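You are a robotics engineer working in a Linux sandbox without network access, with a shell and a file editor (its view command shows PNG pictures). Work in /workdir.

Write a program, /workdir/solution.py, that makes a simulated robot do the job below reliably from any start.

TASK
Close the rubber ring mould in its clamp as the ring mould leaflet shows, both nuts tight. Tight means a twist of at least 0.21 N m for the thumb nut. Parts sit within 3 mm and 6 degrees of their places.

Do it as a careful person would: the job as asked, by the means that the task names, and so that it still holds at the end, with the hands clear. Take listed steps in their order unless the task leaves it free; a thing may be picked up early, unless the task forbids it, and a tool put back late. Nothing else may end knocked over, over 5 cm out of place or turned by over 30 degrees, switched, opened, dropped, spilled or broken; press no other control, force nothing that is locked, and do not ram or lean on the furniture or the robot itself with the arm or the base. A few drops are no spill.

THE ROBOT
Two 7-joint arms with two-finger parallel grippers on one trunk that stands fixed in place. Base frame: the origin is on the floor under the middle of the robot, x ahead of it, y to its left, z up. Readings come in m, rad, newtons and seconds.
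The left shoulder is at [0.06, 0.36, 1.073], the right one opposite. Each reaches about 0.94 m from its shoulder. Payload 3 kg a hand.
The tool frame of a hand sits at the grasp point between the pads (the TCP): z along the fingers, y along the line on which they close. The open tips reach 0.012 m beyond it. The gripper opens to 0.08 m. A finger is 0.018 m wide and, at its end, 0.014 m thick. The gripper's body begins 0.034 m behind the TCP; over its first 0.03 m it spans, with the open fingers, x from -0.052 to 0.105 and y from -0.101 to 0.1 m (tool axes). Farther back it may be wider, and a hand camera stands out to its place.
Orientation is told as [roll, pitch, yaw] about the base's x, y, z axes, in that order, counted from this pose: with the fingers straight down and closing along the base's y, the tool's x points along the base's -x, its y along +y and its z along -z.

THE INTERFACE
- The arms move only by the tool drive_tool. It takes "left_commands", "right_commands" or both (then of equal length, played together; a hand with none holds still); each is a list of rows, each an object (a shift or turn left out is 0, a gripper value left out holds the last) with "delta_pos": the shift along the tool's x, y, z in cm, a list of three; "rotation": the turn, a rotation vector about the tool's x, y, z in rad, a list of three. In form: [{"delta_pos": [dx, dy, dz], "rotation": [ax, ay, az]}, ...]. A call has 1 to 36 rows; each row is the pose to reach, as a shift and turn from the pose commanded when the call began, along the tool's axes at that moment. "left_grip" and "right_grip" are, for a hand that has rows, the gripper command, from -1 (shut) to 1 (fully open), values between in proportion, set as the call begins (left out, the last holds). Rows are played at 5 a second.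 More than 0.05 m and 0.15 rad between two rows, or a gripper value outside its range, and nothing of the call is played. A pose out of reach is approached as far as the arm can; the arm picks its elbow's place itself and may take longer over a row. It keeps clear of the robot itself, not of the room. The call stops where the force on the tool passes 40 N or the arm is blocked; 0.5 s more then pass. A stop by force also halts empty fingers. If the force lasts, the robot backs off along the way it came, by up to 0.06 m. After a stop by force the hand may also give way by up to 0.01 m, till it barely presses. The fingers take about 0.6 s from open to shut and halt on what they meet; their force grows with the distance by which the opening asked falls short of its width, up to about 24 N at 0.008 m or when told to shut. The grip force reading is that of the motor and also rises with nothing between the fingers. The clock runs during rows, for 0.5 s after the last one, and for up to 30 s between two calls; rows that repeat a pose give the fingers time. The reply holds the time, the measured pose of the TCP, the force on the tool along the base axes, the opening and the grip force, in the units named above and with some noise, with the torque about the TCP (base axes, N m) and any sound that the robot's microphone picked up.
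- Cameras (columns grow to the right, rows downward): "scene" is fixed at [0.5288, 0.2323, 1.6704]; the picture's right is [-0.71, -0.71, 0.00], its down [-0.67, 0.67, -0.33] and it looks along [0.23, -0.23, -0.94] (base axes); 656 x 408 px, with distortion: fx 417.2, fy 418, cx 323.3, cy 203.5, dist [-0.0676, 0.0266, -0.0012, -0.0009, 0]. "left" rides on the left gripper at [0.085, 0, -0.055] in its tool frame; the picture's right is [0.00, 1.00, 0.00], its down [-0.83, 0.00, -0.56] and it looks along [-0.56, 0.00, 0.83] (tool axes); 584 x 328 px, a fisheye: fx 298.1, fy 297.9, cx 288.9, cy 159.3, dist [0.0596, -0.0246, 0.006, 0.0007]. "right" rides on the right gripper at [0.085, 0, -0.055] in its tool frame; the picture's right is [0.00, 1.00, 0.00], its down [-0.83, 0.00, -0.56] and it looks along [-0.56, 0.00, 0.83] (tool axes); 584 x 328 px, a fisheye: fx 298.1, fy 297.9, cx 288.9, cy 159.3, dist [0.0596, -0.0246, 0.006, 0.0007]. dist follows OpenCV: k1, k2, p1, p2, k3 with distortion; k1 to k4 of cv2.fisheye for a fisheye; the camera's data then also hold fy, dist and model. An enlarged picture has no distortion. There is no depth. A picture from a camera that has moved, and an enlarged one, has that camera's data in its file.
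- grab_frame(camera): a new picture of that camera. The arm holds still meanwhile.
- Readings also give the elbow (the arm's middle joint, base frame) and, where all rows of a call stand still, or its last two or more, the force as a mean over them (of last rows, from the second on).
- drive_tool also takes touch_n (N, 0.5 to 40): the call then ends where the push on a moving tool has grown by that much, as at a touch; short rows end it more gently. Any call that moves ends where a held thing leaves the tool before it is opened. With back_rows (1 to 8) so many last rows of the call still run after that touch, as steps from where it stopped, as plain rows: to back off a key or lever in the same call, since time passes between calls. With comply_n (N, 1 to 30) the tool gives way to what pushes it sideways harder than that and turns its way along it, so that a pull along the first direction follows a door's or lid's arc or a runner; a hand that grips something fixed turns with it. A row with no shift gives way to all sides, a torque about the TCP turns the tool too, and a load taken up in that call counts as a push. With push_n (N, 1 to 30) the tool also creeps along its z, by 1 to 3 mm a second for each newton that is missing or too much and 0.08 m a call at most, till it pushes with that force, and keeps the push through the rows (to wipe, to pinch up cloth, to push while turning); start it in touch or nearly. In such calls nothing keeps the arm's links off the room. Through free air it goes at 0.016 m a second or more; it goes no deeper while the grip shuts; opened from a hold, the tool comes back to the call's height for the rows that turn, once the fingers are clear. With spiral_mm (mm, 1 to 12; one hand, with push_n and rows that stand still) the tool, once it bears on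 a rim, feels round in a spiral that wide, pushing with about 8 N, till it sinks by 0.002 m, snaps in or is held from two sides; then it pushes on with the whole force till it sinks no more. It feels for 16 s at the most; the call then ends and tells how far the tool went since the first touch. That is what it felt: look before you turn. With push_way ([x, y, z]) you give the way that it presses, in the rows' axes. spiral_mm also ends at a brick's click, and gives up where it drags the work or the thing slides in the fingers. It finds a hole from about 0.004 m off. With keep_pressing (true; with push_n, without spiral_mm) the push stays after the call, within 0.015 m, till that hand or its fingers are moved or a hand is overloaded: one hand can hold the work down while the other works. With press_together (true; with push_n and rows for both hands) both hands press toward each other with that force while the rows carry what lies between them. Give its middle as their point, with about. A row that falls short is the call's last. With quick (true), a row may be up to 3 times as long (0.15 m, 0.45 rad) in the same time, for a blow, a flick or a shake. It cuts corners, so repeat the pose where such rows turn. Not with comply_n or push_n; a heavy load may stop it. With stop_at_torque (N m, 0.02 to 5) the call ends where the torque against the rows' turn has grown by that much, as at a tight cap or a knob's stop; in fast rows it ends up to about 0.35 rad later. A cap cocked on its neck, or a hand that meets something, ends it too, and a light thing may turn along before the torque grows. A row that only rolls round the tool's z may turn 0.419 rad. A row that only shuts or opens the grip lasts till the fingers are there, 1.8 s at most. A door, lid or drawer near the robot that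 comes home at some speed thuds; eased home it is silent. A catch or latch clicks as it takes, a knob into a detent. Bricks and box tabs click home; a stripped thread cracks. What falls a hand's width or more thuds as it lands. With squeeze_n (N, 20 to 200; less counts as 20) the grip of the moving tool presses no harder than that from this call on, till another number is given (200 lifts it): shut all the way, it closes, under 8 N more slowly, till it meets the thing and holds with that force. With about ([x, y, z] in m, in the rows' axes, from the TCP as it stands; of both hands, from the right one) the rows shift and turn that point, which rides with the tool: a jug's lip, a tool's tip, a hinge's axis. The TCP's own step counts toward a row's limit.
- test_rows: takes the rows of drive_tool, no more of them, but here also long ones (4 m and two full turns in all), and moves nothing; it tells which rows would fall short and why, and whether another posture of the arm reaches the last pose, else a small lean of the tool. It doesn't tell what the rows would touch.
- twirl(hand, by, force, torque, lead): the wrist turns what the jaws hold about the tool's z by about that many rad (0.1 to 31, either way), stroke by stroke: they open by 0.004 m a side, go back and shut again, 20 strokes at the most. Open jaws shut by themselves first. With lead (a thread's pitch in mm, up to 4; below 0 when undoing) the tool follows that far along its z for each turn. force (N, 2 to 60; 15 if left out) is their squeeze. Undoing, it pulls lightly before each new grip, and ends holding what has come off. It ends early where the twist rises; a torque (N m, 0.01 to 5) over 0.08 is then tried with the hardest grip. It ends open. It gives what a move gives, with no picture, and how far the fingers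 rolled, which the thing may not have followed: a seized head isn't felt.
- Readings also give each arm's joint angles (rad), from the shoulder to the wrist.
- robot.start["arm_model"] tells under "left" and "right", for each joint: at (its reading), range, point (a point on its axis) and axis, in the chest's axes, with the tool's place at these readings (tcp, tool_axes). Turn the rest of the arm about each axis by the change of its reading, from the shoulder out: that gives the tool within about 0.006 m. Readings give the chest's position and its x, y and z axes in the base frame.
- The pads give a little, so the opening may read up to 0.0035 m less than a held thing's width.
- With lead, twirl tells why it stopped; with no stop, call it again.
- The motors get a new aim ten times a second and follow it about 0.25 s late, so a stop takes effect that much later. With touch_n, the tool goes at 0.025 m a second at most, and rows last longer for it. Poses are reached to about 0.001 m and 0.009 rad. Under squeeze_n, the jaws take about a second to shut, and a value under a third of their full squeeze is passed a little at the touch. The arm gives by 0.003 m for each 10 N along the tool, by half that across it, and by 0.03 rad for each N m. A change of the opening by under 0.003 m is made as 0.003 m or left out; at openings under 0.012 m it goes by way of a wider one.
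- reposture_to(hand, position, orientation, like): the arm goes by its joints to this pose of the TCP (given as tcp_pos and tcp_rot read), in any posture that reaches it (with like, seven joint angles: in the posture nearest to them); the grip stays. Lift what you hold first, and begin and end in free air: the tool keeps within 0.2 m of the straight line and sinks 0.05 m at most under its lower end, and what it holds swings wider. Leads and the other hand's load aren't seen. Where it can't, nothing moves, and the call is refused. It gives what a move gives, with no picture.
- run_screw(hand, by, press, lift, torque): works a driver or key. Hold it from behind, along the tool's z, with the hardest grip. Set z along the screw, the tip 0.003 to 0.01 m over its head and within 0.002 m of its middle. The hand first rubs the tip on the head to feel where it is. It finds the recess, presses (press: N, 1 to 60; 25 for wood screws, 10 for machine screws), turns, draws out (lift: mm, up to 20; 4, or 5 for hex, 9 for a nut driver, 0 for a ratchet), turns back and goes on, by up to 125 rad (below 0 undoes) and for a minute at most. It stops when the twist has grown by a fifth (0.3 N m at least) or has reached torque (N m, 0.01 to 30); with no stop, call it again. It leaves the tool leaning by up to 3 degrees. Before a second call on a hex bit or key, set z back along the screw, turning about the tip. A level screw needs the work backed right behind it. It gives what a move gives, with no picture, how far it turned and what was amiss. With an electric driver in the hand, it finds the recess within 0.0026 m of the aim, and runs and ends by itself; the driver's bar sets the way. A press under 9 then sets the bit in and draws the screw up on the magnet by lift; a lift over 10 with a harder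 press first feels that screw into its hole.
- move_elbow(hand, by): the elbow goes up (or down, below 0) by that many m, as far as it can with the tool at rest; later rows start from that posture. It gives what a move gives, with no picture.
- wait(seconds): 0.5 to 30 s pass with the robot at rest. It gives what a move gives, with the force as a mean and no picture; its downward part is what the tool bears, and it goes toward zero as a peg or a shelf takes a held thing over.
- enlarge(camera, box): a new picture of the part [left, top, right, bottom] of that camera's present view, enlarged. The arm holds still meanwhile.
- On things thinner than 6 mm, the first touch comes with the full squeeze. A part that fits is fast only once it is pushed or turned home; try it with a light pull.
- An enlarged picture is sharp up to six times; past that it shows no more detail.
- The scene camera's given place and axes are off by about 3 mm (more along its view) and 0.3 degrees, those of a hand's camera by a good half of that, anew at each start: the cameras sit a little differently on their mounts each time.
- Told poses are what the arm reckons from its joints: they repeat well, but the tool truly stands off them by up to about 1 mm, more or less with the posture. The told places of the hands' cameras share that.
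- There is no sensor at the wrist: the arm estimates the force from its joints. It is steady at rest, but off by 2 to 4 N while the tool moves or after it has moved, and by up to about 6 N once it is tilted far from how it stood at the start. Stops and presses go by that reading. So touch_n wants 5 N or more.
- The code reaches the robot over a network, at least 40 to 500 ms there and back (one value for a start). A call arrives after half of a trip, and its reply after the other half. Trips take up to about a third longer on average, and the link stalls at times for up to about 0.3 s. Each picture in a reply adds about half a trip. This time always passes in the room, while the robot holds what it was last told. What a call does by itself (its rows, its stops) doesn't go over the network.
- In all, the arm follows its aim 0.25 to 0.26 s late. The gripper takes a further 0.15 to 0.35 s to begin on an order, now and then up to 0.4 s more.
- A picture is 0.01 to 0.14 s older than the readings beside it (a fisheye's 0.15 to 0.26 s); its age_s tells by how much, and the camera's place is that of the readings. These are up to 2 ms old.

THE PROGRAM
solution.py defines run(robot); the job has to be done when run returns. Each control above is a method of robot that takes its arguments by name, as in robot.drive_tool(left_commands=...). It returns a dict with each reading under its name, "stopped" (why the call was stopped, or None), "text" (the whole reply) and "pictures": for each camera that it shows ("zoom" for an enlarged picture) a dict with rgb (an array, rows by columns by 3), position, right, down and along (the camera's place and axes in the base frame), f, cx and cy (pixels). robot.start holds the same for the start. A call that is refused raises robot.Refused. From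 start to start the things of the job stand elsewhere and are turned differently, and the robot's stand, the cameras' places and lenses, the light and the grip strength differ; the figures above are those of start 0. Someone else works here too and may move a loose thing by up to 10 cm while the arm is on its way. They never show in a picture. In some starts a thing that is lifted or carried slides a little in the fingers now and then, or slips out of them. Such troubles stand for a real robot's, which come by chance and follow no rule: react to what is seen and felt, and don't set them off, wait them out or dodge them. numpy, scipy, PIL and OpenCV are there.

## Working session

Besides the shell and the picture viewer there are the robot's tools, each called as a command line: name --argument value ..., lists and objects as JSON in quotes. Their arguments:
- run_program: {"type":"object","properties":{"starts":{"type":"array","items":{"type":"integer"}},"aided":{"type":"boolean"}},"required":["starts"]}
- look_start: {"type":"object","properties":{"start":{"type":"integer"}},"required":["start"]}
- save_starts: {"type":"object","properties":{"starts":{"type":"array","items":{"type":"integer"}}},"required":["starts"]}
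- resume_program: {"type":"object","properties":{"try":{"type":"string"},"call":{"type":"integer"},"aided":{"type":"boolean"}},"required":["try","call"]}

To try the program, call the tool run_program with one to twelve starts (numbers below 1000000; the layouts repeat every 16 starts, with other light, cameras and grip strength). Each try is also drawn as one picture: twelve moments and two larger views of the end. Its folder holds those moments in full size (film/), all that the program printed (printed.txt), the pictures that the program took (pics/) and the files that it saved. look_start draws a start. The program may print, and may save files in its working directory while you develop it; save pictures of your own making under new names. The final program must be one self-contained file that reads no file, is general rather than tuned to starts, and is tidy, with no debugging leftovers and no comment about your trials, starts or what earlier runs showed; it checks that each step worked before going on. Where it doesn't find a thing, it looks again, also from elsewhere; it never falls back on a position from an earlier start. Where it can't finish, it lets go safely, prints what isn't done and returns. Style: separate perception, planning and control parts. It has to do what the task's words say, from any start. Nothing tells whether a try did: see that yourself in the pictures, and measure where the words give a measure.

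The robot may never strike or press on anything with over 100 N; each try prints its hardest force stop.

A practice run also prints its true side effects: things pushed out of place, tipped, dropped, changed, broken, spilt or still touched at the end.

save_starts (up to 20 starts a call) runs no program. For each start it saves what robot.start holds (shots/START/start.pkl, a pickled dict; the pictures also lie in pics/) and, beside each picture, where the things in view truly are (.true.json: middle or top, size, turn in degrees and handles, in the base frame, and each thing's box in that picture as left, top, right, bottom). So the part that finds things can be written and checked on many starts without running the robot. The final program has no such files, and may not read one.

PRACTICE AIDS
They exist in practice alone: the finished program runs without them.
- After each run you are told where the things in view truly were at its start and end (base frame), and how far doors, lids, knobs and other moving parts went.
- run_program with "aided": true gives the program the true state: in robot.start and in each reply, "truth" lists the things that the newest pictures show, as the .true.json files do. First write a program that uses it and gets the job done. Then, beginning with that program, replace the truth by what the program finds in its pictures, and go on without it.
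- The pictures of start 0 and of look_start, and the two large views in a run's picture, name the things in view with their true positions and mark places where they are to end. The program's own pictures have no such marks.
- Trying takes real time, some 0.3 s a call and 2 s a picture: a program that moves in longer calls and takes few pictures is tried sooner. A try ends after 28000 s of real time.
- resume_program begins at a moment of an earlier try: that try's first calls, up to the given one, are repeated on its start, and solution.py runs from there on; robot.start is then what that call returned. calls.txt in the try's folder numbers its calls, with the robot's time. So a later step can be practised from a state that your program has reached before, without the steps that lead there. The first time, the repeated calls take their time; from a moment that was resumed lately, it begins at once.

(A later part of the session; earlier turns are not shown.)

```bash
cd /workdir && cat src/47_plan.py
```

```text
FINGER_GAP = 4 * MM
HOVER = 45 * MM
TIP_HEIGHTS = {CLAMP: 13.5 * MM, YELLOW: 6 * MM, PINK: 2.5 * MM, PLATE: 2 * MM, STOUT: 10 * MM, SLIM: 10 * MM,
               NUT: 4 * MM, BUSH: 21 * MM}
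GRIP_OFFSETS = {CLAMP: (9 * MM,), YELLOW: (0.0, 6 * MM, -6 * MM), PINK: (0.0, 6 * MM, -6 * MM), PLATE: (0.0, 6 * MM, -6 * MM)}
TILTS = (0.0, -0.2, 0.2, -0.35, 0.35, -0.5, -0.65)
TIPPING_TILTS = ((-0.87, 0.51), (0.51, -0.87))
RIGHT_ANGLE_TILTS = ((0.51, 0.51 - np.pi / 2),)
STEADY_TILTS = tuple(zip(TILTS, TILTS))


@lru_cache
def hand_skin(opening):
    """Points on the hand in the tool's frame; all but the fingers are drawn a little too large."""
    fingers = [solid.skin(5 * MM) for solid in hand_solids(opening) if all(solid is not part for part in HAND_BODY)]
    return np.concatenate(fingers + [solid.grown(3 * MM).skin(9 * MM) for solid in HAND_BODY + [HAND_CAMERA]])


class Terrain:
    """The height of all that stands on the table, widened by a tight, a fair and a wide margin."""

    def __init__(self, scene, without=()):
        heights = np.zeros(Grid.SHAPE, np.float32)
        skins = [transform(pose, solid.skin(1.0)) for solids, pose in scene.bodies(without) for solid in solids]
        for skin in sorted(skins, key=lambda points: points[:, 2].max()):
            Grid.paint(heights, skin, float(skin[:, 2].max() - scene.table))
        self.heights, self.table = np.maximum(heights, scene.clutter), scene.table
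        self.room = Grid.depth_inside((self.heights == 0) & scene.bare)
        sunk = np.where(self.heights > 0, self.heights, np.float32(-3 * MM))
        self.levels = [cv2.dilate(sunk, cv2.getStructuringElement(cv2.MORPH_ELLIPSE, (size, size))) for size in (3, 7, 13)]

    def clearances(self, points):
        cells = Grid.cells(points)
        return np.array([(points[:, 2] - level[cells]).min() for level in self.levels]) - self.table

    def room_around(self, shape, pose):
        """How wide a strip of bare table would lie around the part at this pose."""
        return float(self.room[Grid.cells(transform(pose, shape.footprint))].min())


def pose_cost(reach, terrain, tool, skin):
    """Low for a pose well within reach and clear of everything, infinite for one that cannot be taken."""
    slack, roll_slack = reach.slack(tool), reach.roll_slack(tool)
    if slack < 0 or roll_slack < 0:
        return np.inf
    touching = terrain.clearances(transform(tool, skin)) < 0.5 * MM
    if touching[0]:
        return np.inf
    return 1.5 * touching[1] + 0.5 * touching[2] + 10 * max(0.0, 0.05 - slack) + 200 * max(0.0, 0.012 - slack) + 0.5 * max(0.0, 1 - roll_slack)


def route(reach, terrain, start, roll, goal, skin, step):
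    """Poses that rise as far as needed, cross over all things, and come down on the goal."""
    for level in np.arange(min(start[2, 3], goal[2, 3]), terrain.table + 0.36, 10 * MM):
        first, last = (raised(pose, max(0.0, level - pose[2, 3])) for pose in (start, goal))
        if all(terrain.clearances(transform(pose, skin))[2] > 10 * MM for pose in [first] + reach.path(first, roll, last, 12 * MM, 0.1)):
            corners = [start, first, last, goal]
            return [pose for a, b in zip(corners, corners[1:]) if not np.allclose(a, b) for pose in reach.path(a, roll, b, step)]
    return reach.path(start, roll, goal, step)


def sweep(start, end):
    """Flat poses, in small steps, along which a thing slides from start to end."""
    shift, turn = end[:3, 3] - start[:3, 3], wrapped(yaw_of(end) - yaw_of(start))
    count = int(max(np.linalg.norm(shift) / (4 * MM), abs(turn) / 0.05)) + 1
    return [shifted(start, share * shift) @ flat_pose(yaw=share * turn) for share in np.linspace(0, 1, count + 1)[1:]]


@dataclass
class Place:
    """Where a part is to go: a pose on a host, or on the table. It may first catch as high as entry above it.

    A loose part settles under its own weight; a push fit may be let go as high as push_fit, and is then pressed in from above.
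    """

    offset: np.ndarray
    host: Thing = None
    entry: float = 0.0
    loose: bool = False
    push_fit: float = 0.0

    @property
    def pose(self):
        return self.offset if self.host is None else self.host.pose @ self.offset


@dataclass
class Move:
    """One pick and place, or a slide along the table; grip is the tool's pose in the part's frame."""

    side: str
    thing: Thing
    grip: np.ndarray
    place: Place
    cost: float
    slides: bool = False

    @property
    def tools(self):
        return [self.thing.pose @ self.grip, self.place.pose @ self.grip]


@dataclass
class Drag:
    """The fingertips are set down behind a thing, at the tool pose start, and draw it along the table by shift."""

    side: str
    thing: Thing
    start: np.ndarray
    opening: float
    shift: np.ndarray
    cost: float

    @property
    def tools(self):
        return [self.start]


@dataclass
class Turn:
    """A part's turn in the job as foreseen: its place, what will stand around then, and the move that does it."""

    thing: Thing
    place: Place
    terrain: Terrain
    move: Move


def assembly_steps(scene):
    """The parts and their places, in the leaflet's order."""
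    sunk = HALF_HEIGHT - BORE_DEPTH
    return [(scene.yellow, Place(flat_pose(z=BASE_TOP), scene.clamp, RIB_TOP - BASE_TOP)),
            (scene.stout, Place(flat_pose(*STOUT_BORE, sunk), scene.yellow, BORE_DEPTH)),
            (scene.slim, Place(flat_pose(*SLIM_BORE, sunk), scene.yellow, BORE_DEPTH)),
            (scene.pink, Place(flat_pose(z=HALF_HEIGHT), scene.yellow, STOUT.height - BORE_DEPTH)),
            (scene.plate, Place(flat_pose(z=PLATE_TOP - PLATE_HEIGHT), scene.clamp, STUD_TOP - PLATE_TOP + PLATE_HEIGHT, loose=True)),
            *[(nut, Place(flat_pose(*stud, THREAD_START), scene.clamp, STUD_TOP - THREAD_START)) for nut, stud in zip(scene.nuts, STUDS)],
            (scene.bush, Place(flat_pose(*SPRUE, HALF_HEIGHT + PLATE_HEIGHT - STEM_LENGTH), scene.pink, STEM_LENGTH, push_fit=9 * MM))]


def tool_height(tips, tilt):
    """How high the TCP is when the lowest corner of the tilted fingers is at the height tips."""
    return tips + FINGER_TIP * np.cos(tilt) + 9.5 * MM * abs(np.sin(tilt))


def grip_pose(shape, yaw, tilt=0.0, offset=0.0):
    return flat_pose(yaw=yaw) @ make_pose((-offset, 0, tool_height(TIP_HEIGHTS[shape], tilt)), tool_axes(0.0, tilt))


def pressing_pose(axes, point):
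    """The tool pose with these axes at which the lowest part of the shut fingertips lies on the point."""
    lowest = np.array([9 * MM * np.clip(-10 * axes[2, 0], -1, 1), 0.0, FINGER_TIP])
    return make_pose(point - axes @ lowest, axes)


def opening_for(shape):
    return shape.width + 2 * FINGER_GAP


def grip_yaws(shape):
    if shape.is_round:
        return ALL_YAWS
    return ALL_YAWS[1::2] if shape is NUT else (0.0, np.pi)


class Planner:
    """Chooses hands, grips, free spots and viewpoints."""

    def __init__(self, scene, reaches):
        self.scene, self.reaches = scene, reaches
        self.failures = []

    def note_failure(self, side, tools):
        """Remember tool poses at which something went wrong, so that other ways are preferred."""
        self.failures += [(side, tool) for tool in tools]

    def cost(self, side, terrain, tool, opening):
        failed = sum(other == side and is_near(tool, pose, 5 * MM, 0.15) for other, pose in self.failures)
        return pose_cost(self.reaches[side], terrain, tool, hand_skin(opening)) + 0.6 * failed

    def grip_costs(self, side, terrain, shape, pose, yaws, tilt, offset):
        costs = {yaw: self.cost(side, terrain, pose @ grip_pose(shape, yaw, tilt, offset), opening_for(shape)) for yaw in yaws}
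        return {yaw: cost for yaw, cost in costs.items() if np.isfinite(cost)}

    def move_to(self, thing, place, terrain):
        """The best single pick and place that takes the thing there, or None."""
        shape = thing.shape
        any_turn = shape.period < np.pi
        tilts = TILTS[:1] if shape is NUT and place.host else TILTS
        best = None
        for tilt, offset, side in itertools.product(tilts, GRIP_OFFSETS.get(shape, (0.0,)), self.reaches):
            base = (8 if any_turn else 14) * abs(tilt) + 50 * abs(offset)
            if best and base >= best.cost:
                continue
            picks = self.grip_costs(side, terrain, shape, thing.pose, grip_yaws(shape), tilt, offset)
            puts = picks and self.grip_costs(side, terrain, shape, place.pose, ALL_YAWS if any_turn else (0.0, np.pi), tilt, offset)
            for (pick_yaw, pick_cost), (put_yaw, put_cost) in itertools.product(picks.items(), puts.items()):
                if any_turn or abs(wrapped(put_yaw - pick_yaw, shape.period)) < 0.01:
                    turn = abs(wrapped(yaw_of(place.pose) + put_yaw - yaw_of(thing.pose) - pick_yaw))
                    cost = base + pick_cost + put_cost + 0.1 * turn
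                    if best is None or cost < best.cost:
                        turned = replace(place, offset=place.offset @ flat_pose(yaw=put_yaw - pick_yaw))
                        best = Move(side, thing, grip_pose(shape, pick_yaw, tilt, offset), turned, cost)
        return best

    def foresee(self):
        """Play the rest of the job through; returns each remaining part's turn."""
        turns = []
        with self.scene.supposing():
            for thing, place in assembly_steps(self.scene):
                if thing not in self.scene.mounted:
                    terrain = Terrain(self.scene, [thing])
                    fixed = replace(place, host=Thing(place.host.shape, place.host.pose))
                    turns.append(Turn(thing, fixed, terrain, self.move_to(thing, place, terrain) if thing.stands else None))
                    thing.pose = place.pose
                    self.scene.mounted.append(thing)
        return turns

    def onward_cost(self, turn, pose):
        move = self.move_to(Thing(turn.thing.shape, pose), turn.place, turn.terrain)
        return move.cost if move else np.inf

    def free_spots(self, thing, terrain, turns, wanted):
        """Wanted poses on bare table, the nearest and roomiest first and no two alike, with their costs."""
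        spots = []
        for shift in itertools.product(np.arange(-0.3, 0.301, 0.015), repeat=2):
            position = np.append(thing.position[:2] + shift, self.scene.table)
            if terrain.room[Grid.cells(position)] > thing.shape.width / 2 + 12 * MM:
                for turn in turns:
                    pose = flat_pose(*position, yaw_of(thing.pose) + turn)
                    room = terrain.room_around(thing.shape, pose)
                    if room > 12 * MM:
                        spots.append((15 * np.hypot(*shift) + 0.5 * abs(turn) + 50 * max(0.0, 0.03 - room), turn, pose))
        given = []
        for cost, turn, pose in sorted(spots, key=lambda spot: spot[0]):
            if all(turn != other or np.linalg.norm(pose[:3, 3] - near) > 0.025 for other, near in given) and wanted(pose):
                given.append((turn, pose[:3, 3]))
                yield cost, pose

    def best_spot_move(self, thing, turns, wanted, cost_after):
        """The best of the first few moves of the thing to a free spot that let the job go on, or None."""
        terrain = Terrain(self.scene, self.scene.carried_with(thing))
        moves = []
        if self.move_to(thing, Place(thing.pose), terrain):
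            for cost, pose in itertools.islice(self.free_spots(thing, terrain, turns, wanted), 300):
                move = self.move_to(thing, Place(pose), terrain)
                if move and np.isfinite(total := cost + move.cost + cost_after(move)):
                    moves.append(replace(move, cost=total))
                if len(moves) == 14:
                    break
        return min(moves, key=lambda move: move.cost, default=None)

    def upright_slacks(self, position):
        tool = make_pose(position + UP * 16 * MM, FINGERS_DOWN)
        return np.array([reach.slack(tool) for reach in self.reaches.values()])

    def move_aside(self, turn):
        """A move to a free spot from which the part can go straight to its place in its turn, or None."""
        able = self.upright_slacks(turn.place.pose[:3, 3]) > 0
        turns = (0.0,) if turn.thing.shape.period < np.pi else np.arange(-3, 5) * np.pi / 4
        return self.best_spot_move(turn.thing, turns, lambda pose: (self.upright_slacks(pose[:3, 3])[able] > 0.02).any(),
                                   lambda move: self.onward_cost(turn, move.place.pose))

    def drag_clear(self, turn):
        """A drag that brings a flat part out to where it can be gripped, or None."""
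        thing, drags = turn.thing, []
        terrain = Terrain(self.scene, [thing])
        for quarter, distance in itertools.product(range(4), np.arange(20, 100, 10) * MM):
            frame = thing.pose @ flat_pose(yaw=quarter * np.pi / 2)
            behind, across = np.abs(thing.shape.outline).max(0)[::-1 if quarter % 2 else 1]
            shift, opening = -distance * frame[:3, 0], min(1.2 * across, 0.06)
            if min(terrain.room_around(thing.shape, shifted(thing.pose, share * shift)) for share in (0.3, 0.6, 1)) < 6 * MM:
                continue
            onward = self.onward_cost(turn, shifted(thing.pose, shift))
            for side, yaw, tilt in itertools.product(self.reaches, (0.0, np.pi), TILTS[:5] if np.isfinite(onward) else ()):
                start = frame @ make_pose((behind + FINGER_GAP + 9.5 * MM, 0, tool_height(2 * MM, tilt)), tool_axes(yaw, tilt))
                costs = [self.cost(side, terrain, shifted(start, share * shift), opening) for share in (0, 0.5, 1.1)]
                drags.append(Drag(side, thing, start, opening, shift, onward + max(costs) + 3 * abs(tilt) + 20 * distance))
        return min((drag for drag in drags if np.isfinite(drag.cost)), key=lambda drag: drag.cost, default=None)

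    def leaning_cost(self, side, terrain, tool, shape):
        """The cost of a pose that may lean so far as to bring the wrist near to straight."""
        lean = np.pi - lean_of(tool)
        if lean > 0.7 and self.reaches[side].bend(tool) < 0.45:
            return np.inf
        return self.cost(side, terrain, tool, opening_for(shape)) + lean

    def toppled_grips(self, thing, terrain, tilts):
        """Grips on a toppled part near the end that is to come up, the best first: (cost, side, grip, later tilt)."""
        axis, grips = thing.pose[:3, 2], []
        ends = (0.0,) if thing.shape is BUSH else (0.0, np.pi)
        for heading in ALL_YAWS if abs(axis[2]) > 0.5 else heading_of(axis) + np.array(ends):
            ahead = rotation(UP * heading)[:, 0]
            spot = thing.position + ahead * (((corners_of((thing.shape.solids, thing.pose)) - thing.position) @ ahead).max() - 4.5 * MM)
            for side, (tilt, later), turn in itertools.product(self.reaches, tilts, (0.0, np.pi)):
                if tilt == later or (tilt > later) == (turn > 0):
                    tool = make_pose((*spot[:2], self.scene.table + tool_height(2 * MM, tilt)), tool_axes(heading + turn, tilt))
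                    grips.append((self.leaning_cost(side, terrain, tool, thing.shape), side, inverse(thing.pose) @ tool, later))
        return sorted((grip for grip in grips if np.isfinite(grip[0])), key=lambda grip: grip[0])

    def toppled_moves(self, thing, terrain, tilts):
        """Moves of a toppled part to roomy spots, with the tool going from the first of two tilts to the second."""
        grips = self.toppled_grips(thing, terrain, tilts)[:3]
        spots = self.free_spots(thing, terrain, (0.0,), lambda pose: terrain.room_around(thing.shape, pose) > 25 * MM
                                and self.upright_slacks(pose[:3, 3]).max() > 0.05) if grips else ()
        for (spot_cost, spot), (grip_cost, side, grip, tilt) in itertools.product(itertools.islice(spots, 40), grips):
            for yaw in ALL_YAWS:
                tool = make_pose(spot[:3, 3], tool_axes(yaw, tilt))
                sunk = self.scene.table - corners_of((thing.shape.solids, tool @ inverse(grip)))[:, 2].min()
                tool = raised(tool, max(sunk, tool_height(1.5 * MM, tilt)))
                cost = 0.3 * spot_cost + grip_cost + self.leaning_cost(side, terrain, tool, thing.shape)
                cost += 25 * max(0.0, 0.17 - np.linalg.norm(spot[:2, 3] - self.scene.clamp.position[:2]))
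                if np.isfinite(cost):
                    yield Move(side, thing, grip, Place(tool @ inverse(grip)), cost)

    def righting_move(self, thing):
        """A move that tips a toppled part a quarter turn towards upright, or brings it to where that can be done."""
        terrain = Terrain(self.scene, [thing])
        onto_stem = thing.shape is BUSH and abs(thing.pose[2, 2]) < 0.5
        tilts = RIGHT_ANGLE_TILTS if onto_stem else TIPPING_TILTS
        moves = list(self.toppled_moves(thing, terrain, tilts))
        if not moves:
            onward = ((move, self.toppled_grips(Thing(thing.shape, move.place.pose), terrain, tilts))
                      for move in self.toppled_moves(thing, terrain, STEADY_TILTS))
            moves = list(itertools.islice((replace(move, cost=move.cost + grips[0][0]) for move, grips in onward if grips), 60))
        return min(moves, key=lambda move: move.cost, default=None)

    def stands_in_another(self, thing):
        return any(other.pose is not None and other.shape.width > thing.shape.width and other.covers(thing.position, 0.0)
                   for other in self.scene.loose)

    def studs_workable(self, pose, margin):
        """Whether an upright tool reaches both studs and can turn right round on them."""
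        sweep = np.concatenate([transform(grip_pose(NUT, yaw), hand_skin(0.04))[::3] for yaw in ALL_YAWS])
        seats = [transform(pose, (*stud, PLATE_TOP)) for stud in STUDS]
        return (all(self.upright_slacks(seat).max() > margin for seat in seats)
                and all((sweep[:, 2] + PLATE_TOP - self.scene.clutter[Grid.cells(sweep + seat)]).min() > 3 * margin for seat in seats))

    def nut_grip(self, nut, favoured):
        """The hand and its upright pose for turning a nut on its stud."""
        terrain, pose = Terrain(self.scene, [nut]), flat_pose(*nut.position, yaw_of(nut.pose))
        inward = heading_of(self.scene.clamp.position - nut.position) - yaw_of(pose)
        options = [(cost + 0.3 * (side != favoured) + 0.2 * abs(wrapped(yaw - inward)), side, yaw) for side in self.reaches
                   for yaw, cost in self.grip_costs(side, terrain, NUT, pose, grip_yaws(NUT), 0.0, 0.0).items()]
        if not options:
            raise Trouble("a nut is out of reach")
        _, side, yaw = min(options)
        return side, pose @ grip_pose(NUT, yaw)

    def job_cost(self, clamp_move):
        with self.scene.supposing():
            self.scene.move_stack(clamp_move.place.pose)
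            return sum(min(turn.move.cost, 8.0) if turn.move else 8.0 for turn in self.foresee())

    def best_clamp_move(self, cost_after):
        """The clamp is heavy for the fingers: it is slid if there is a free way, with little turning, and only otherwise lifted."""
        clamp, terrain = self.scene.clamp, Terrain(self.scene, self.scene.stack)

        def has_free_way(end):
            return all(terrain.room_around(CLAMP, pose) > 3 * MM for pose in sweep(clamp.pose, end))

        def sliding_cost(move):
            tools = (pose @ move.grip for pose in sweep(clamp.pose, move.place.pose))
            free = has_free_way(move.place.pose) and all(np.isfinite(self.cost(move.side, terrain, tool, CLAMP.width)) for tool in tools)
            return cost_after(move) + 8 * abs(wrapped(yaw_of(move.place.pose) - yaw_of(clamp.pose))) if free else np.inf

        for margin in (16 * MM, 10 * MM):
            slides = [self.best_spot_move(clamp, {turn, -turn}, lambda pose: self.studs_workable(pose, margin) and has_free_way(pose), sliding_cost)
                      for turn in (0.0, 0.45, 0.9, 1.35)]
            if any(slides):
                return replace(min(filter(None, slides), key=lambda move: move.cost), slides=True)
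        return self.best_spot_move(clamp, np.arange(-3, 4) * 0.45, lambda pose: self.studs_workable(pose, 13 * MM), cost_after)

    def clamp_out_of_way(self, thing):
        """A move of the clamp that lets a hand get at a part beside it, or None."""
        def pick_cost(terrain):
            if thing.stands:
                return move.cost if (move := self.move_to(thing, Place(thing.pose), terrain)) else np.inf
            return grips[0][0] if (grips := self.toppled_grips(thing, terrain, STEADY_TILTS)) else np.inf

        def cost_after(move):
            with self.scene.supposing():
                self.scene.move_stack(move.place.pose)
                return 2 * pick_cost(Terrain(self.scene, [thing]))

        hemmed_in = np.isinf(pick_cost(Terrain(self.scene, [thing]))) and np.isfinite(pick_cost(Terrain(self.scene, [thing, *self.scene.stack])))
        return self.best_clamp_move(cost_after) if hemmed_in and not self.scene.clamp.covers(thing.position, 0.0) else None

    def clamp_move(self):
        """A move of the clamp to where its nuts can be turned; None if it stands so already."""
        if self.studs_workable(self.scene.clamp.pose, 7 * MM):
            return None
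        move = self.best_clamp_move(self.job_cost)
        if move is None and not self.studs_workable(self.scene.clamp.pose, 0.0):
            raise Trouble("there is no spot at which the clamp's nuts can be turned")
        return move

    def next_move(self):
        """What to do next: make room for a part that could not be taken in its turn, or else mount the next one."""
        turns = self.foresee()
        for turn in turns:
            if turn.thing.stands and (turn.move is None or self.stands_in_another(turn.thing)):
                move = self.move_aside(turn) or (self.drag_clear(turn) if turn.thing.shape.period >= np.pi else None)
                if move:
                    return move
        thing = turns[0].thing
        if thing.pose is None:
            raise Trouble(f"the {thing.name} was not found")
        move = (turns[0].move if thing.stands else self.righting_move(thing)) or self.clamp_out_of_way(thing)
        if move is None:
            raise Trouble(f"the {thing.name} cannot be brought to its place")
        return move

    def bare_spot(self):
        """A hand, and its pose with the fingertips on bare table near the clamp."""
        terrain = Terrain(self.scene)
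        spots = [Grid.place(cell) for cell in 10 * np.argwhere(terrain.room[::10, ::10] > 30 * MM)]
        spots = sorted(spots, key=lambda spot: np.linalg.norm(spot - self.scene.clamp.position[:2]))[:150]
        tools = [flat_pose(*spot, self.scene.table + FINGER_TIP) @ make_pose(axes=FINGERS_DOWN) for spot in spots]
        options = [(self.cost(side, terrain, tool, 0.02) + 0.005 * rank, side, rank) for rank, tool in enumerate(tools) for side in self.reaches]
        cost, side, rank = min(options, default=(np.inf, None, None))
        if not np.isfinite(cost):
            raise Trouble("no bare spot of the table is within reach")
        return side, tools[rank]
```

```bash
cd /workdir && cat src/60_job.py
```

```text
class Job:
    """Carries the steps out, looking before and checking after each."""

    TROUBLES_ALLOWED, MOVES_ALLOWED = 14, 24
    STAND_OFF, SAFE_HEIGHT = 5 * MM, STUD_TOP + 15 * MM
    SEATED, NUT_PLAY, FIRM_PUSH = 2.8 * MM, 0.7 * MM, 30.0
    RUNNING_TORQUE, SNUG_TORQUE, LEAST_TORQUE, FULL_TORQUE = 0.08, 0.2, 0.3, 0.42
    REST_POSTURE = (-0.41, -0.5, 0.0, 2.5, 0.0, 1.1, -0.41)
    SIDE_STEPS = ((0, 0), (0.9, 0), (-0.9, 0), (0, 1.3), (0, -1.3), (1.8, 0), (-1.8, 0))

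    def __init__(self, robot):
        self.hands = {side: Hand(robot, side) for side in ("right", "left")}
        self.scene = Scene()
        self.planner = Planner(self.scene, {side: hand.reach for side, hand in self.hands.items()})
        self.working_side = self.picked_at = None
        self.calibrated = self.label_known = self.nuts_tight = False

    def terrain(self):
        return Terrain(self.scene)

    def park(self, hand):
        shoulder = hand.reach.shoulder
        rest = make_pose(shoulder + (0.32, 0.14 * np.sign(shoulder[1]), 0.0), FINGERS_DOWN)
        if hand.is_at(rest, 0.02):
            return
        try:
            self.fly(hand, rest)
        except FellShort:
            hand.rise(rest[2, 3] - hand.pose[2, 3])
        if hand.pose[2, 3] > rest[2, 3] - 0.12:
            hand.straighten(rest, self.REST_POSTURE)
        if not hand.is_at(rest, 0.02):
            raise FellShort(f"the {hand.side} arm does not get out of the way")

    def fly(self, hand, goal):
        if self.scene.clutter is None:
            hand.follow(hand.path_to(goal, 0.042), grip=1.0)
        else:
            hand.travel(goal, self.terrain(), FULL_OPENING)

    def take_hand(self, side):
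        for other in self.hands.values():
            if other.side != side:
                self.park(other)
        self.working_side = side
        return self.hands[side]

    # ---- looking ----

    def survey(self):
        """Look the table over with both hands, and again from elsewhere if something is not found."""
        views = []
        for hand in self.hands.values():
            if self.working_side:
                self.park(hand)
        for round_number in range(len(Viewpoints.SURVEY_ROUNDS)):
            for side in self.hands:
                hand = self.take_hand(side)
                for tool in hand.viewpoints.survey(round_number, hand.reach.shoulder[2] + 0.097):
                    self.fly(hand, tool)
                    views.append(hand.look())
            missing = self.scene.survey(views)
            if not missing:
                return
        if self.scene.clamp in missing:
            raise Lost("the clamp was not found")

    def touch_table(self):
        """Feel how high the table is."""
        side, tool = self.planner.bare_spot()
        hand = self.take_hand(side)
        hand.travel(raised(tool, 24 * MM), self.terrain(), 0.02)
        touched = hand.feel_down(hand.pose, 48 * MM)
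        self.scene.set_table(hand.pose[2, 3] - FINGER_TIP)
        hand.rise(HOVER)
        if not touched:
            raise Lost("the table is not as high as it looked")

    def calibrate(self, hand):
        """Find how the camera sits on the hand from views all round one part."""
        scene, terrain = self.scene, self.terrain()
        rounds = {thing: hand.viewpoints.all_round(thing.position, terrain) for thing in (scene.pink, scene.yellow, scene.plate)
                  if thing in scene.loose and thing.stands}
        thing = max(rounds, key=lambda thing: len(rounds[thing]) + 2 * min(hand.reach.slack(thing.pose @ grip_pose(PINK, 0)), 0.15), default=None)
        if thing is None or len(rounds[thing]) < 3:
            return
        self.take_hand(hand.side)
        hand.mount_error, views = np.eye(4), []
        for tool in rounds[thing]:
            self.fly(hand, tool)
            views.append(hand.look(corners_of((thing.shape.solids, thing.pose))))
        others = scene.bodies_near(thing.position, [thing])
        resting = flat_pose(*thing.position[:2], scene.table, yaw_of(thing.pose))
        fits = [fit_mount(views, thing.shape, resting @ flat_pose(yaw=turn), others) for turn in look_alike_turns(thing.shape)]
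        error, pose, support = max(fits, key=lambda fit: fit[2])
        if support < CLEAR_SUPPORT or np.linalg.norm(error[:3, 3]) > 7 * MM:
            raise Lost(f"the views of the {thing.name} do not agree")
        hand.mount_error = error
        thing.pose = flat_pose(*pose[:2, 3], scene.table, yaw_of(pose))

    def calibrate_cameras(self):
        self.touch_table()
        for hand in sorted(self.hands.values(), key=lambda hand: hand.side != self.working_side):
            self.calibrate(hand)
        self.calibrated = True

    def bring_camera(self, target, normal=None):
        """Take the better placed camera to look at the target from the side of the normal; returns its hand, or None."""
        terrain = self.terrain()
        tools = {side: tool for side, hand in self.hands.items() if (tool := hand.viewpoints.facing(target, normal, terrain)) is not None}
        if not tools:
            return None
        side = max(tools, key=lambda side: self.hands[side].reach.slack(tools[side]) + 0.05 * (side == self.working_side))
        hand = self.take_hand(side)
        self.fly(hand, tools[side])
        return hand

    def look_at_stack(self, hand):
        view = hand.look(corners_of(*[(thing.shape.solids, thing.pose) for thing in self.scene.stack]))
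        if not self.scene.update_stack(view):
            raise Lost("the clamp is not where it was")
        return view

    def look_for_brass(self, spot, suspect):
        """Look closely at a spot of the table; returns whether a brass part was found there."""
        hand = self.bring_camera(spot)
        surroundings = corners_of(([block(0.11, 0.11, 0.0, BUSH.height)], flat_pose(*spot[:2], self.scene.table)))
        return hand is not None and self.scene.identify(hand.look(surroundings), spot, suspect)

    def look_closer(self):
        """Look where the survey cannot tell: in the place of the next part, and at toppled brass on the table."""
        scene = self.scene
        thing, place = next((step for step in assembly_steps(scene) if step[0] not in scene.mounted), (None, None))
        if thing and self.label_known and (hand := self.bring_camera(place.pose[:3, 3])):
            sighted = thing.pose
            if not scene.find_in_place(thing, place, self.look_at_stack(hand)):
                thing.pose = sighted
        for spot in scene.brass_spots:
            for suspect in [part for part in scene.missing if part.shape.is_round][:1]:
                self.look_for_brass(spot, suspect)

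    def read_label(self):
        """Turn the clamp's frame so that the sprue comes to lie at the side with the label."""
        clamp, shares = self.scene.clamp, {}
        for side in (-1, 1):
            plain = any(share is not None and abs(share - 0.5) > 0.42 for share in shares.values())
            if not plain and (hand := self.bring_camera(transform(clamp.pose, (0, side * 0.03, 6 * MM)), side * clamp.pose[:3, 1])):
                shares[side] = self.scene.label_share(self.look_at_stack(hand), side)
        if all(share is None for share in shares.values()):
            raise Lost("neither long side of the clamp could be seen")
        front, back = (0.55 if shares.get(side) is None else shares[side] for side in (-1, 1))
        if back > front:
            clamp.pose = clamp.pose @ flat_pose(yaw=np.pi)
        self.label_known = True

    def look_before_touching(self, hand, thing, tool, opening):
        """Hover over the tool pose and find the thing again; returns the tool pose to suit."""
        before, margin = thing.pose, 13 * MM if thing.shape.is_round else 4 * MM
        hand.travel(raised(tool, HOVER + (0.035 if thing is self.scene.clamp else 0.0)), self.terrain(), opening)
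        if thing is self.scene.clamp:
            self.look_at_stack(hand)
        elif not self.scene.update_loose(thing, hand.look(corners_of((thing.shape.padded(margin), before)))):
            raise Lost(f"the {thing.name} is not where it was")
        if thing.pose is None or not is_near(thing.pose, before, 10 * MM, 0.3):
            raise Outdated(f"the {thing.name} lies otherwise than was planned for")
        return thing.pose @ inverse(before) @ tool

    # ---- handling ----

    def come_down(self, hand, thing, tool):
        """Lower the fingers beside the thing, feeling for anything in the way."""
        height = max(thing.shape.height - (TIP_HEIGHTS[thing.shape] if thing.stands else 0.0), 6 * MM) + self.STAND_OFF
        if hand.feel_down(raised(tool, height), height) and hand.pose[2, 3] - tool[2, 3] > 2 * MM:
            raise Lost(f"the fingers came down on something at the {thing.name}")

    def drag(self, drag):
        hand, thing = self.take_hand(drag.side), drag.thing
        self.come_down(hand, thing, self.look_before_touching(hand, thing, drag.start, drag.opening))
        stroke = drag.shift + FINGER_GAP * unit(drag.shift)
        hand.follow(hand.path_to(shifted(hand.pose, stroke), 6 * MM))
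        hand.follow([shifted(hand.pose, -FINGER_GAP * unit(drag.shift))])
        hand.rise(HOVER)
        thing.pose = shifted(thing.pose, drag.shift)

    def pick(self, hand, move):
        thing = move.thing
        self.come_down(hand, thing, self.look_before_touching(hand, thing, thing.pose @ move.grip, opening_for(thing.shape)))
        load_pose = inverse(move.grip)
        load_pose[[0, 2], 3] = (inverse(hand.pose) @ thing.pose)[[0, 2], 3]
        hand.grip(thing.shape, load_pose)
        self.scene.held, self.picked_at = thing, hand.pose

    def over(self, hand, place, height):
        """The tool's pose at which its load is so high above the place."""
        return raised(place.pose, height) @ inverse(hand.load_pose)

    def measure_load(self, hand, place):
        """Measure in one picture how the load sits in the fingers and where its place is."""
        solids = hand.load.padded(4 * MM)
        view = hand.look(corners_of((solids, hand.pose @ hand.load_pose), (solids, place.pose)))
        if not hand.refit_load(view, self.scene.bodies_near(place.pose[:3, 3])):
            raise Trouble(f"the {hand.load.name} has shifted in the fingers")
        if place.host and self.scene.mounted:
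            self.scene.update_stack(view, IN_STACK, 2 * MM)

    def line_up(self, hand, place):
        """Bring the load above where it enters its place, with a look at the clamp on the way."""
        hand.rise(15 * MM)
        if place.host:
            terrain = self.terrain()
            hand.travel(hand.viewpoints.of_stack(self.scene, self.over(hand, place, 0.0), terrain, hand.skin, hand.blockers), terrain)
            self.look_at_stack(hand)
        hand.travel(self.over(hand, place, place.entry + 15 * MM), self.terrain())
        if place.host or not hand.load.is_round:
            self.measure_load(hand, place)

    def gap_left(self, hand, place):
        return hand.load.gap_under(hand.pose @ hand.load_pose, place.pose)

    def is_home(self, hand, place):
        self.measure_load(hand, place)
        return self.gap_left(hand, place) < max(self.SEATED, place.push_fit)

    def pressed_home(self, hand, place, force, **options):
        hand.press(force, **options)
        return self.is_home(hand, place)

    def push_home(self, hand, place):
        """Lower the load into its place; where it catches, feel round for the way in or try a little to the side."""
        height = place.entry + self.STAND_OFF
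        for shift in self.SIDE_STEPS:
            aside = replace(place, offset=place.offset @ flat_pose(*np.multiply(shift, MM)))
            hand.feel_down(self.over(hand, aside, height), height + (-1 * MM if place.loose else 4 * MM))
            if place.host is None or (place.loose and self.is_home(hand, place)) or self.pressed_home(hand, place, 12.0):
                return
            if not hand.load.soft and self.pressed_home(hand, place, 14.0, spiral_mm=3):
                return
            if self.gap_left(hand, place) < place.entry - 1.2 * MM and self.pressed_home(hand, place, 22.0, wiggle=hand.load.soft):
                return
            hand.rise(height + 6 * MM - self.gap_left(hand, place))
        raise Trouble(f"the {hand.load.name} does not go home")

    def press_from_above(self, hand, thing, place):
        """Push a part that stands in its seat fully home with the shut fingertips."""
        tool = pressing_pose(hand.pose[:3, :3], transform(place.pose, UP * thing.shape.height))
        hand.open_to(0.0)
        hand.feel_down(raised(tool, place.push_fit + 3 * MM), place.push_fit + 16 * MM, self.FIRM_PUSH, 1 * MM)
        hand.press(self.FIRM_PUSH, wiggle=True)
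        hand.rise(HOVER)

    def let_go(self, hand, thing, pose):
        hand.open_to(opening_for(thing.shape))
        self.scene.put(thing, pose)
        self.scene.held = None
        hand.rise(HOVER)

    def slide(self, move):
        """Slide the clamp along the table; it may lag behind the fingers, so all is looked over afterwards."""
        hand, clamp = self.take_hand(move.side), move.thing
        self.pick(hand, move)
        grip, hand.load = inverse(clamp.pose) @ hand.pose, None
        try:
            hand.follow([pose @ grip for pose in sweep(clamp.pose, move.place.pose)])
        finally:
            self.let_go(hand, clamp, levelled(hand.pose @ inverse(grip)))
        self.take_stock()

    def carry_out(self, move):
        hand, thing, place = self.take_hand(move.side), move.thing, move.place
        self.pick(hand, move)
        self.line_up(hand, place)
        self.push_home(hand, place)
        self.let_go(hand, thing, place.pose)
        if place.push_fit:
            self.press_from_above(hand, thing, place)
        if place.host:
            self.check_in_place(hand, thing, place)
        elif thing.shape.is_round and not self.look_for_brass(thing.position, thing):
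            raise Lost(f"the {thing.name} is not where it was put down")

    def check_in_place(self, hand, thing, place):
        """Make sure that a part has stayed in its place, if need be from a second viewpoint."""
        if not self.scene.find_in_place(thing, place, self.look_at_stack(hand)):
            hand = self.bring_camera(place.pose[:3, 3]) or hand
            if not self.scene.find_in_place(thing, place, self.look_at_stack(hand)):
                raise Lost(f"the {thing.name} has not stayed in its place")

    # ---- the nuts ----

    def look_at_nut(self, nut):
        """Hover over a nut on its stud and measure it; returns the hand that is to turn it."""
        side, tool = self.planner.nut_grip(nut, self.working_side)
        hand = self.take_hand(side)
        hand.travel(raised(tool, HOVER), self.terrain(), NUT.width + 4 * FINGER_GAP)
        if not self.scene.update_nut(nut, self.look_at_stack(hand)):
            self.scene.mounted.remove(nut)
            raise Lost("a nut is not on its stud")
        return hand

    def turn_nut(self, hand, nut, travel, torque):
        """Turn the nut down by the travel at the most; returns whether the twist rose to the torque."""
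        yaw = yaw_of(nut.pose) + np.pi / 12
        yaw += np.round(wrapped(yaw_of(hand.pose @ make_pose(axes=FINGERS_DOWN)) - yaw) / NUT.period) * NUT.period
        self.come_down(hand, nut, flat_pose(*nut.position) @ grip_pose(NUT, yaw))
        height = hand.pose[2, 3]
        rose = hand.twirl(2 * np.pi * travel / THREAD_PITCH, torque)
        nut.pose = raised(nut.pose, min(max(hand.pose[2, 3] - height, -self.scene.play_under(nut)), 0.0))
        hand.rise(HOVER)
        return rose

    def run_down(self, nut):
        """Run the nut down to just above the plate, which it would tip if it bore on it alone; returns the hand over it."""
        for _ in range(4):
            hand = self.look_at_nut(nut)
            if self.scene.play_under(nut) < 2 * self.NUT_PLAY:
                return hand
            self.turn_nut(hand, nut, self.scene.play_under(nut) - self.NUT_PLAY, self.RUNNING_TORQUE)
        raise Trouble("a nut does not run down")

    def tighten(self, nut, torque):
        """Turn the nut until its twist reaches the torque or, where the fingers slip first, one that is still ample."""
        for asked in (torque, *[self.LEAST_TORQUE] * 3):
            hand = self.look_at_nut(nut)
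            if self.turn_nut(hand, nut, max(self.scene.play_under(nut), 0.0) + self.NUT_PLAY, min(asked, torque)):
                return
        raise Trouble("a nut does not come tight")

    def fasten(self):
        """Run both nuts down, then tighten them by turns so that the plate stays level."""
        first, second = self.scene.nuts
        self.run_down(second)
        hand = self.run_down(first)
        self.turn_nut(hand, first, self.scene.play_under(first) + 0.2 * MM, self.RUNNING_TORQUE)
        self.tighten(second, self.SNUG_TORQUE)
        for nut in (first, second, first):
            self.tighten(nut, self.FULL_TORQUE)
        self.look_at_nut(first)
        if max(map(self.scene.play_under, self.scene.nuts)) > self.NUT_PLAY:
            raise Trouble("a nut has jammed above the plate")
        self.nuts_tight = True

    # ---- the whole job ----

    def rise_clear(self, hand):
        hand.rise(max(self.scene.table + self.SAFE_HEIGHT + FINGER_TIP - hand.pose[2, 3], 0.0) + (30 * MM if hand.load else 5 * MM))

    def put_back(self, hand):
        """Take the load back to where it was picked up, high enough to pass over anything."""
        self.rise_clear(hand)
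        hand.travel(raised(self.picked_at, HOVER + 25 * MM), self.terrain())
        hand.feel_down(hand.pose, HOVER + 35 * MM)

    def get_clear(self, put_back=True):
        """Put down what is held, and lift the open hands above all things."""
        for hand in self.hands.values():
            if hand.load and put_back:
                self.put_back(hand)
            if hand.load or (self.scene.table and hand.pose[2, 3] < self.scene.table + self.SAFE_HEIGHT + FINGER_TIP):
                hand.open_to(min(hand.opening + 2 * FINGER_GAP, FULL_OPENING))
                self.rise_clear(hand)
        self.scene.held = None

    def take_stock(self):
        self.get_clear()
        self.survey()
        if not self.calibrated:
            self.calibrate_cameras()
        self.look_closer()

    def make_move(self, move):
        tools = move.tools
        try:
            (self.drag if isinstance(move, Drag) else self.slide if move.slides else self.carry_out)(move)
        except Outdated as change:
            print(f"Planning anew: {change}.")
        except Trouble:
            self.planner.note_failure(move.side, tools)
            raise

    def assemble(self):
        for _ in range(self.MOVES_ALLOWED):
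            if all(nut in self.scene.mounted for nut in self.scene.nuts) and not self.nuts_tight:
                self.fasten()
            if not self.left_to_do():
                return
            move = self.planner.clamp_move()
            if move is None and not self.label_known:
                self.read_label()
            self.make_move(move or self.planner.next_move())

    def withdraw(self):
        """Leave the table with empty hands."""
        for _ in range(3):
            with self.surviving():
                self.get_clear()
                for hand in self.hands.values():
                    self.park(hand)
                return
        for hand in self.hands.values():
            if hand.load:
                with self.surviving():
                    hand.feel_down(hand.pose, hand.pose[2, 3] - self.scene.table)
                    self.get_clear(put_back=False)

    @contextmanager
    def surviving(self):
        """Whatever goes wrong inside is reported, and the program goes on so as to get the hands clear."""
        try:
            yield
        except Exception as trouble:
            print(f"Set back: {trouble}.")

    def left_to_do(self):
        steps = [f"the {part.name} is not in its place" for part in self.scene.parts if part not in self.scene.mounted]
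        return steps + ([] if self.nuts_tight else ["the nuts are not tight"])

    def run(self):
        for _ in range(self.TROUBLES_ALLOWED):
            if self.left_to_do():
                with self.surviving():
                    self.take_stock()
                    self.assemble()
        self.withdraw()
        print(f"Not done: {'; '.join(self.left_to_do())}." if self.left_to_do() else "The mould is closed and both nuts are tight.")


def run(robot):
    Job(robot).run()
```

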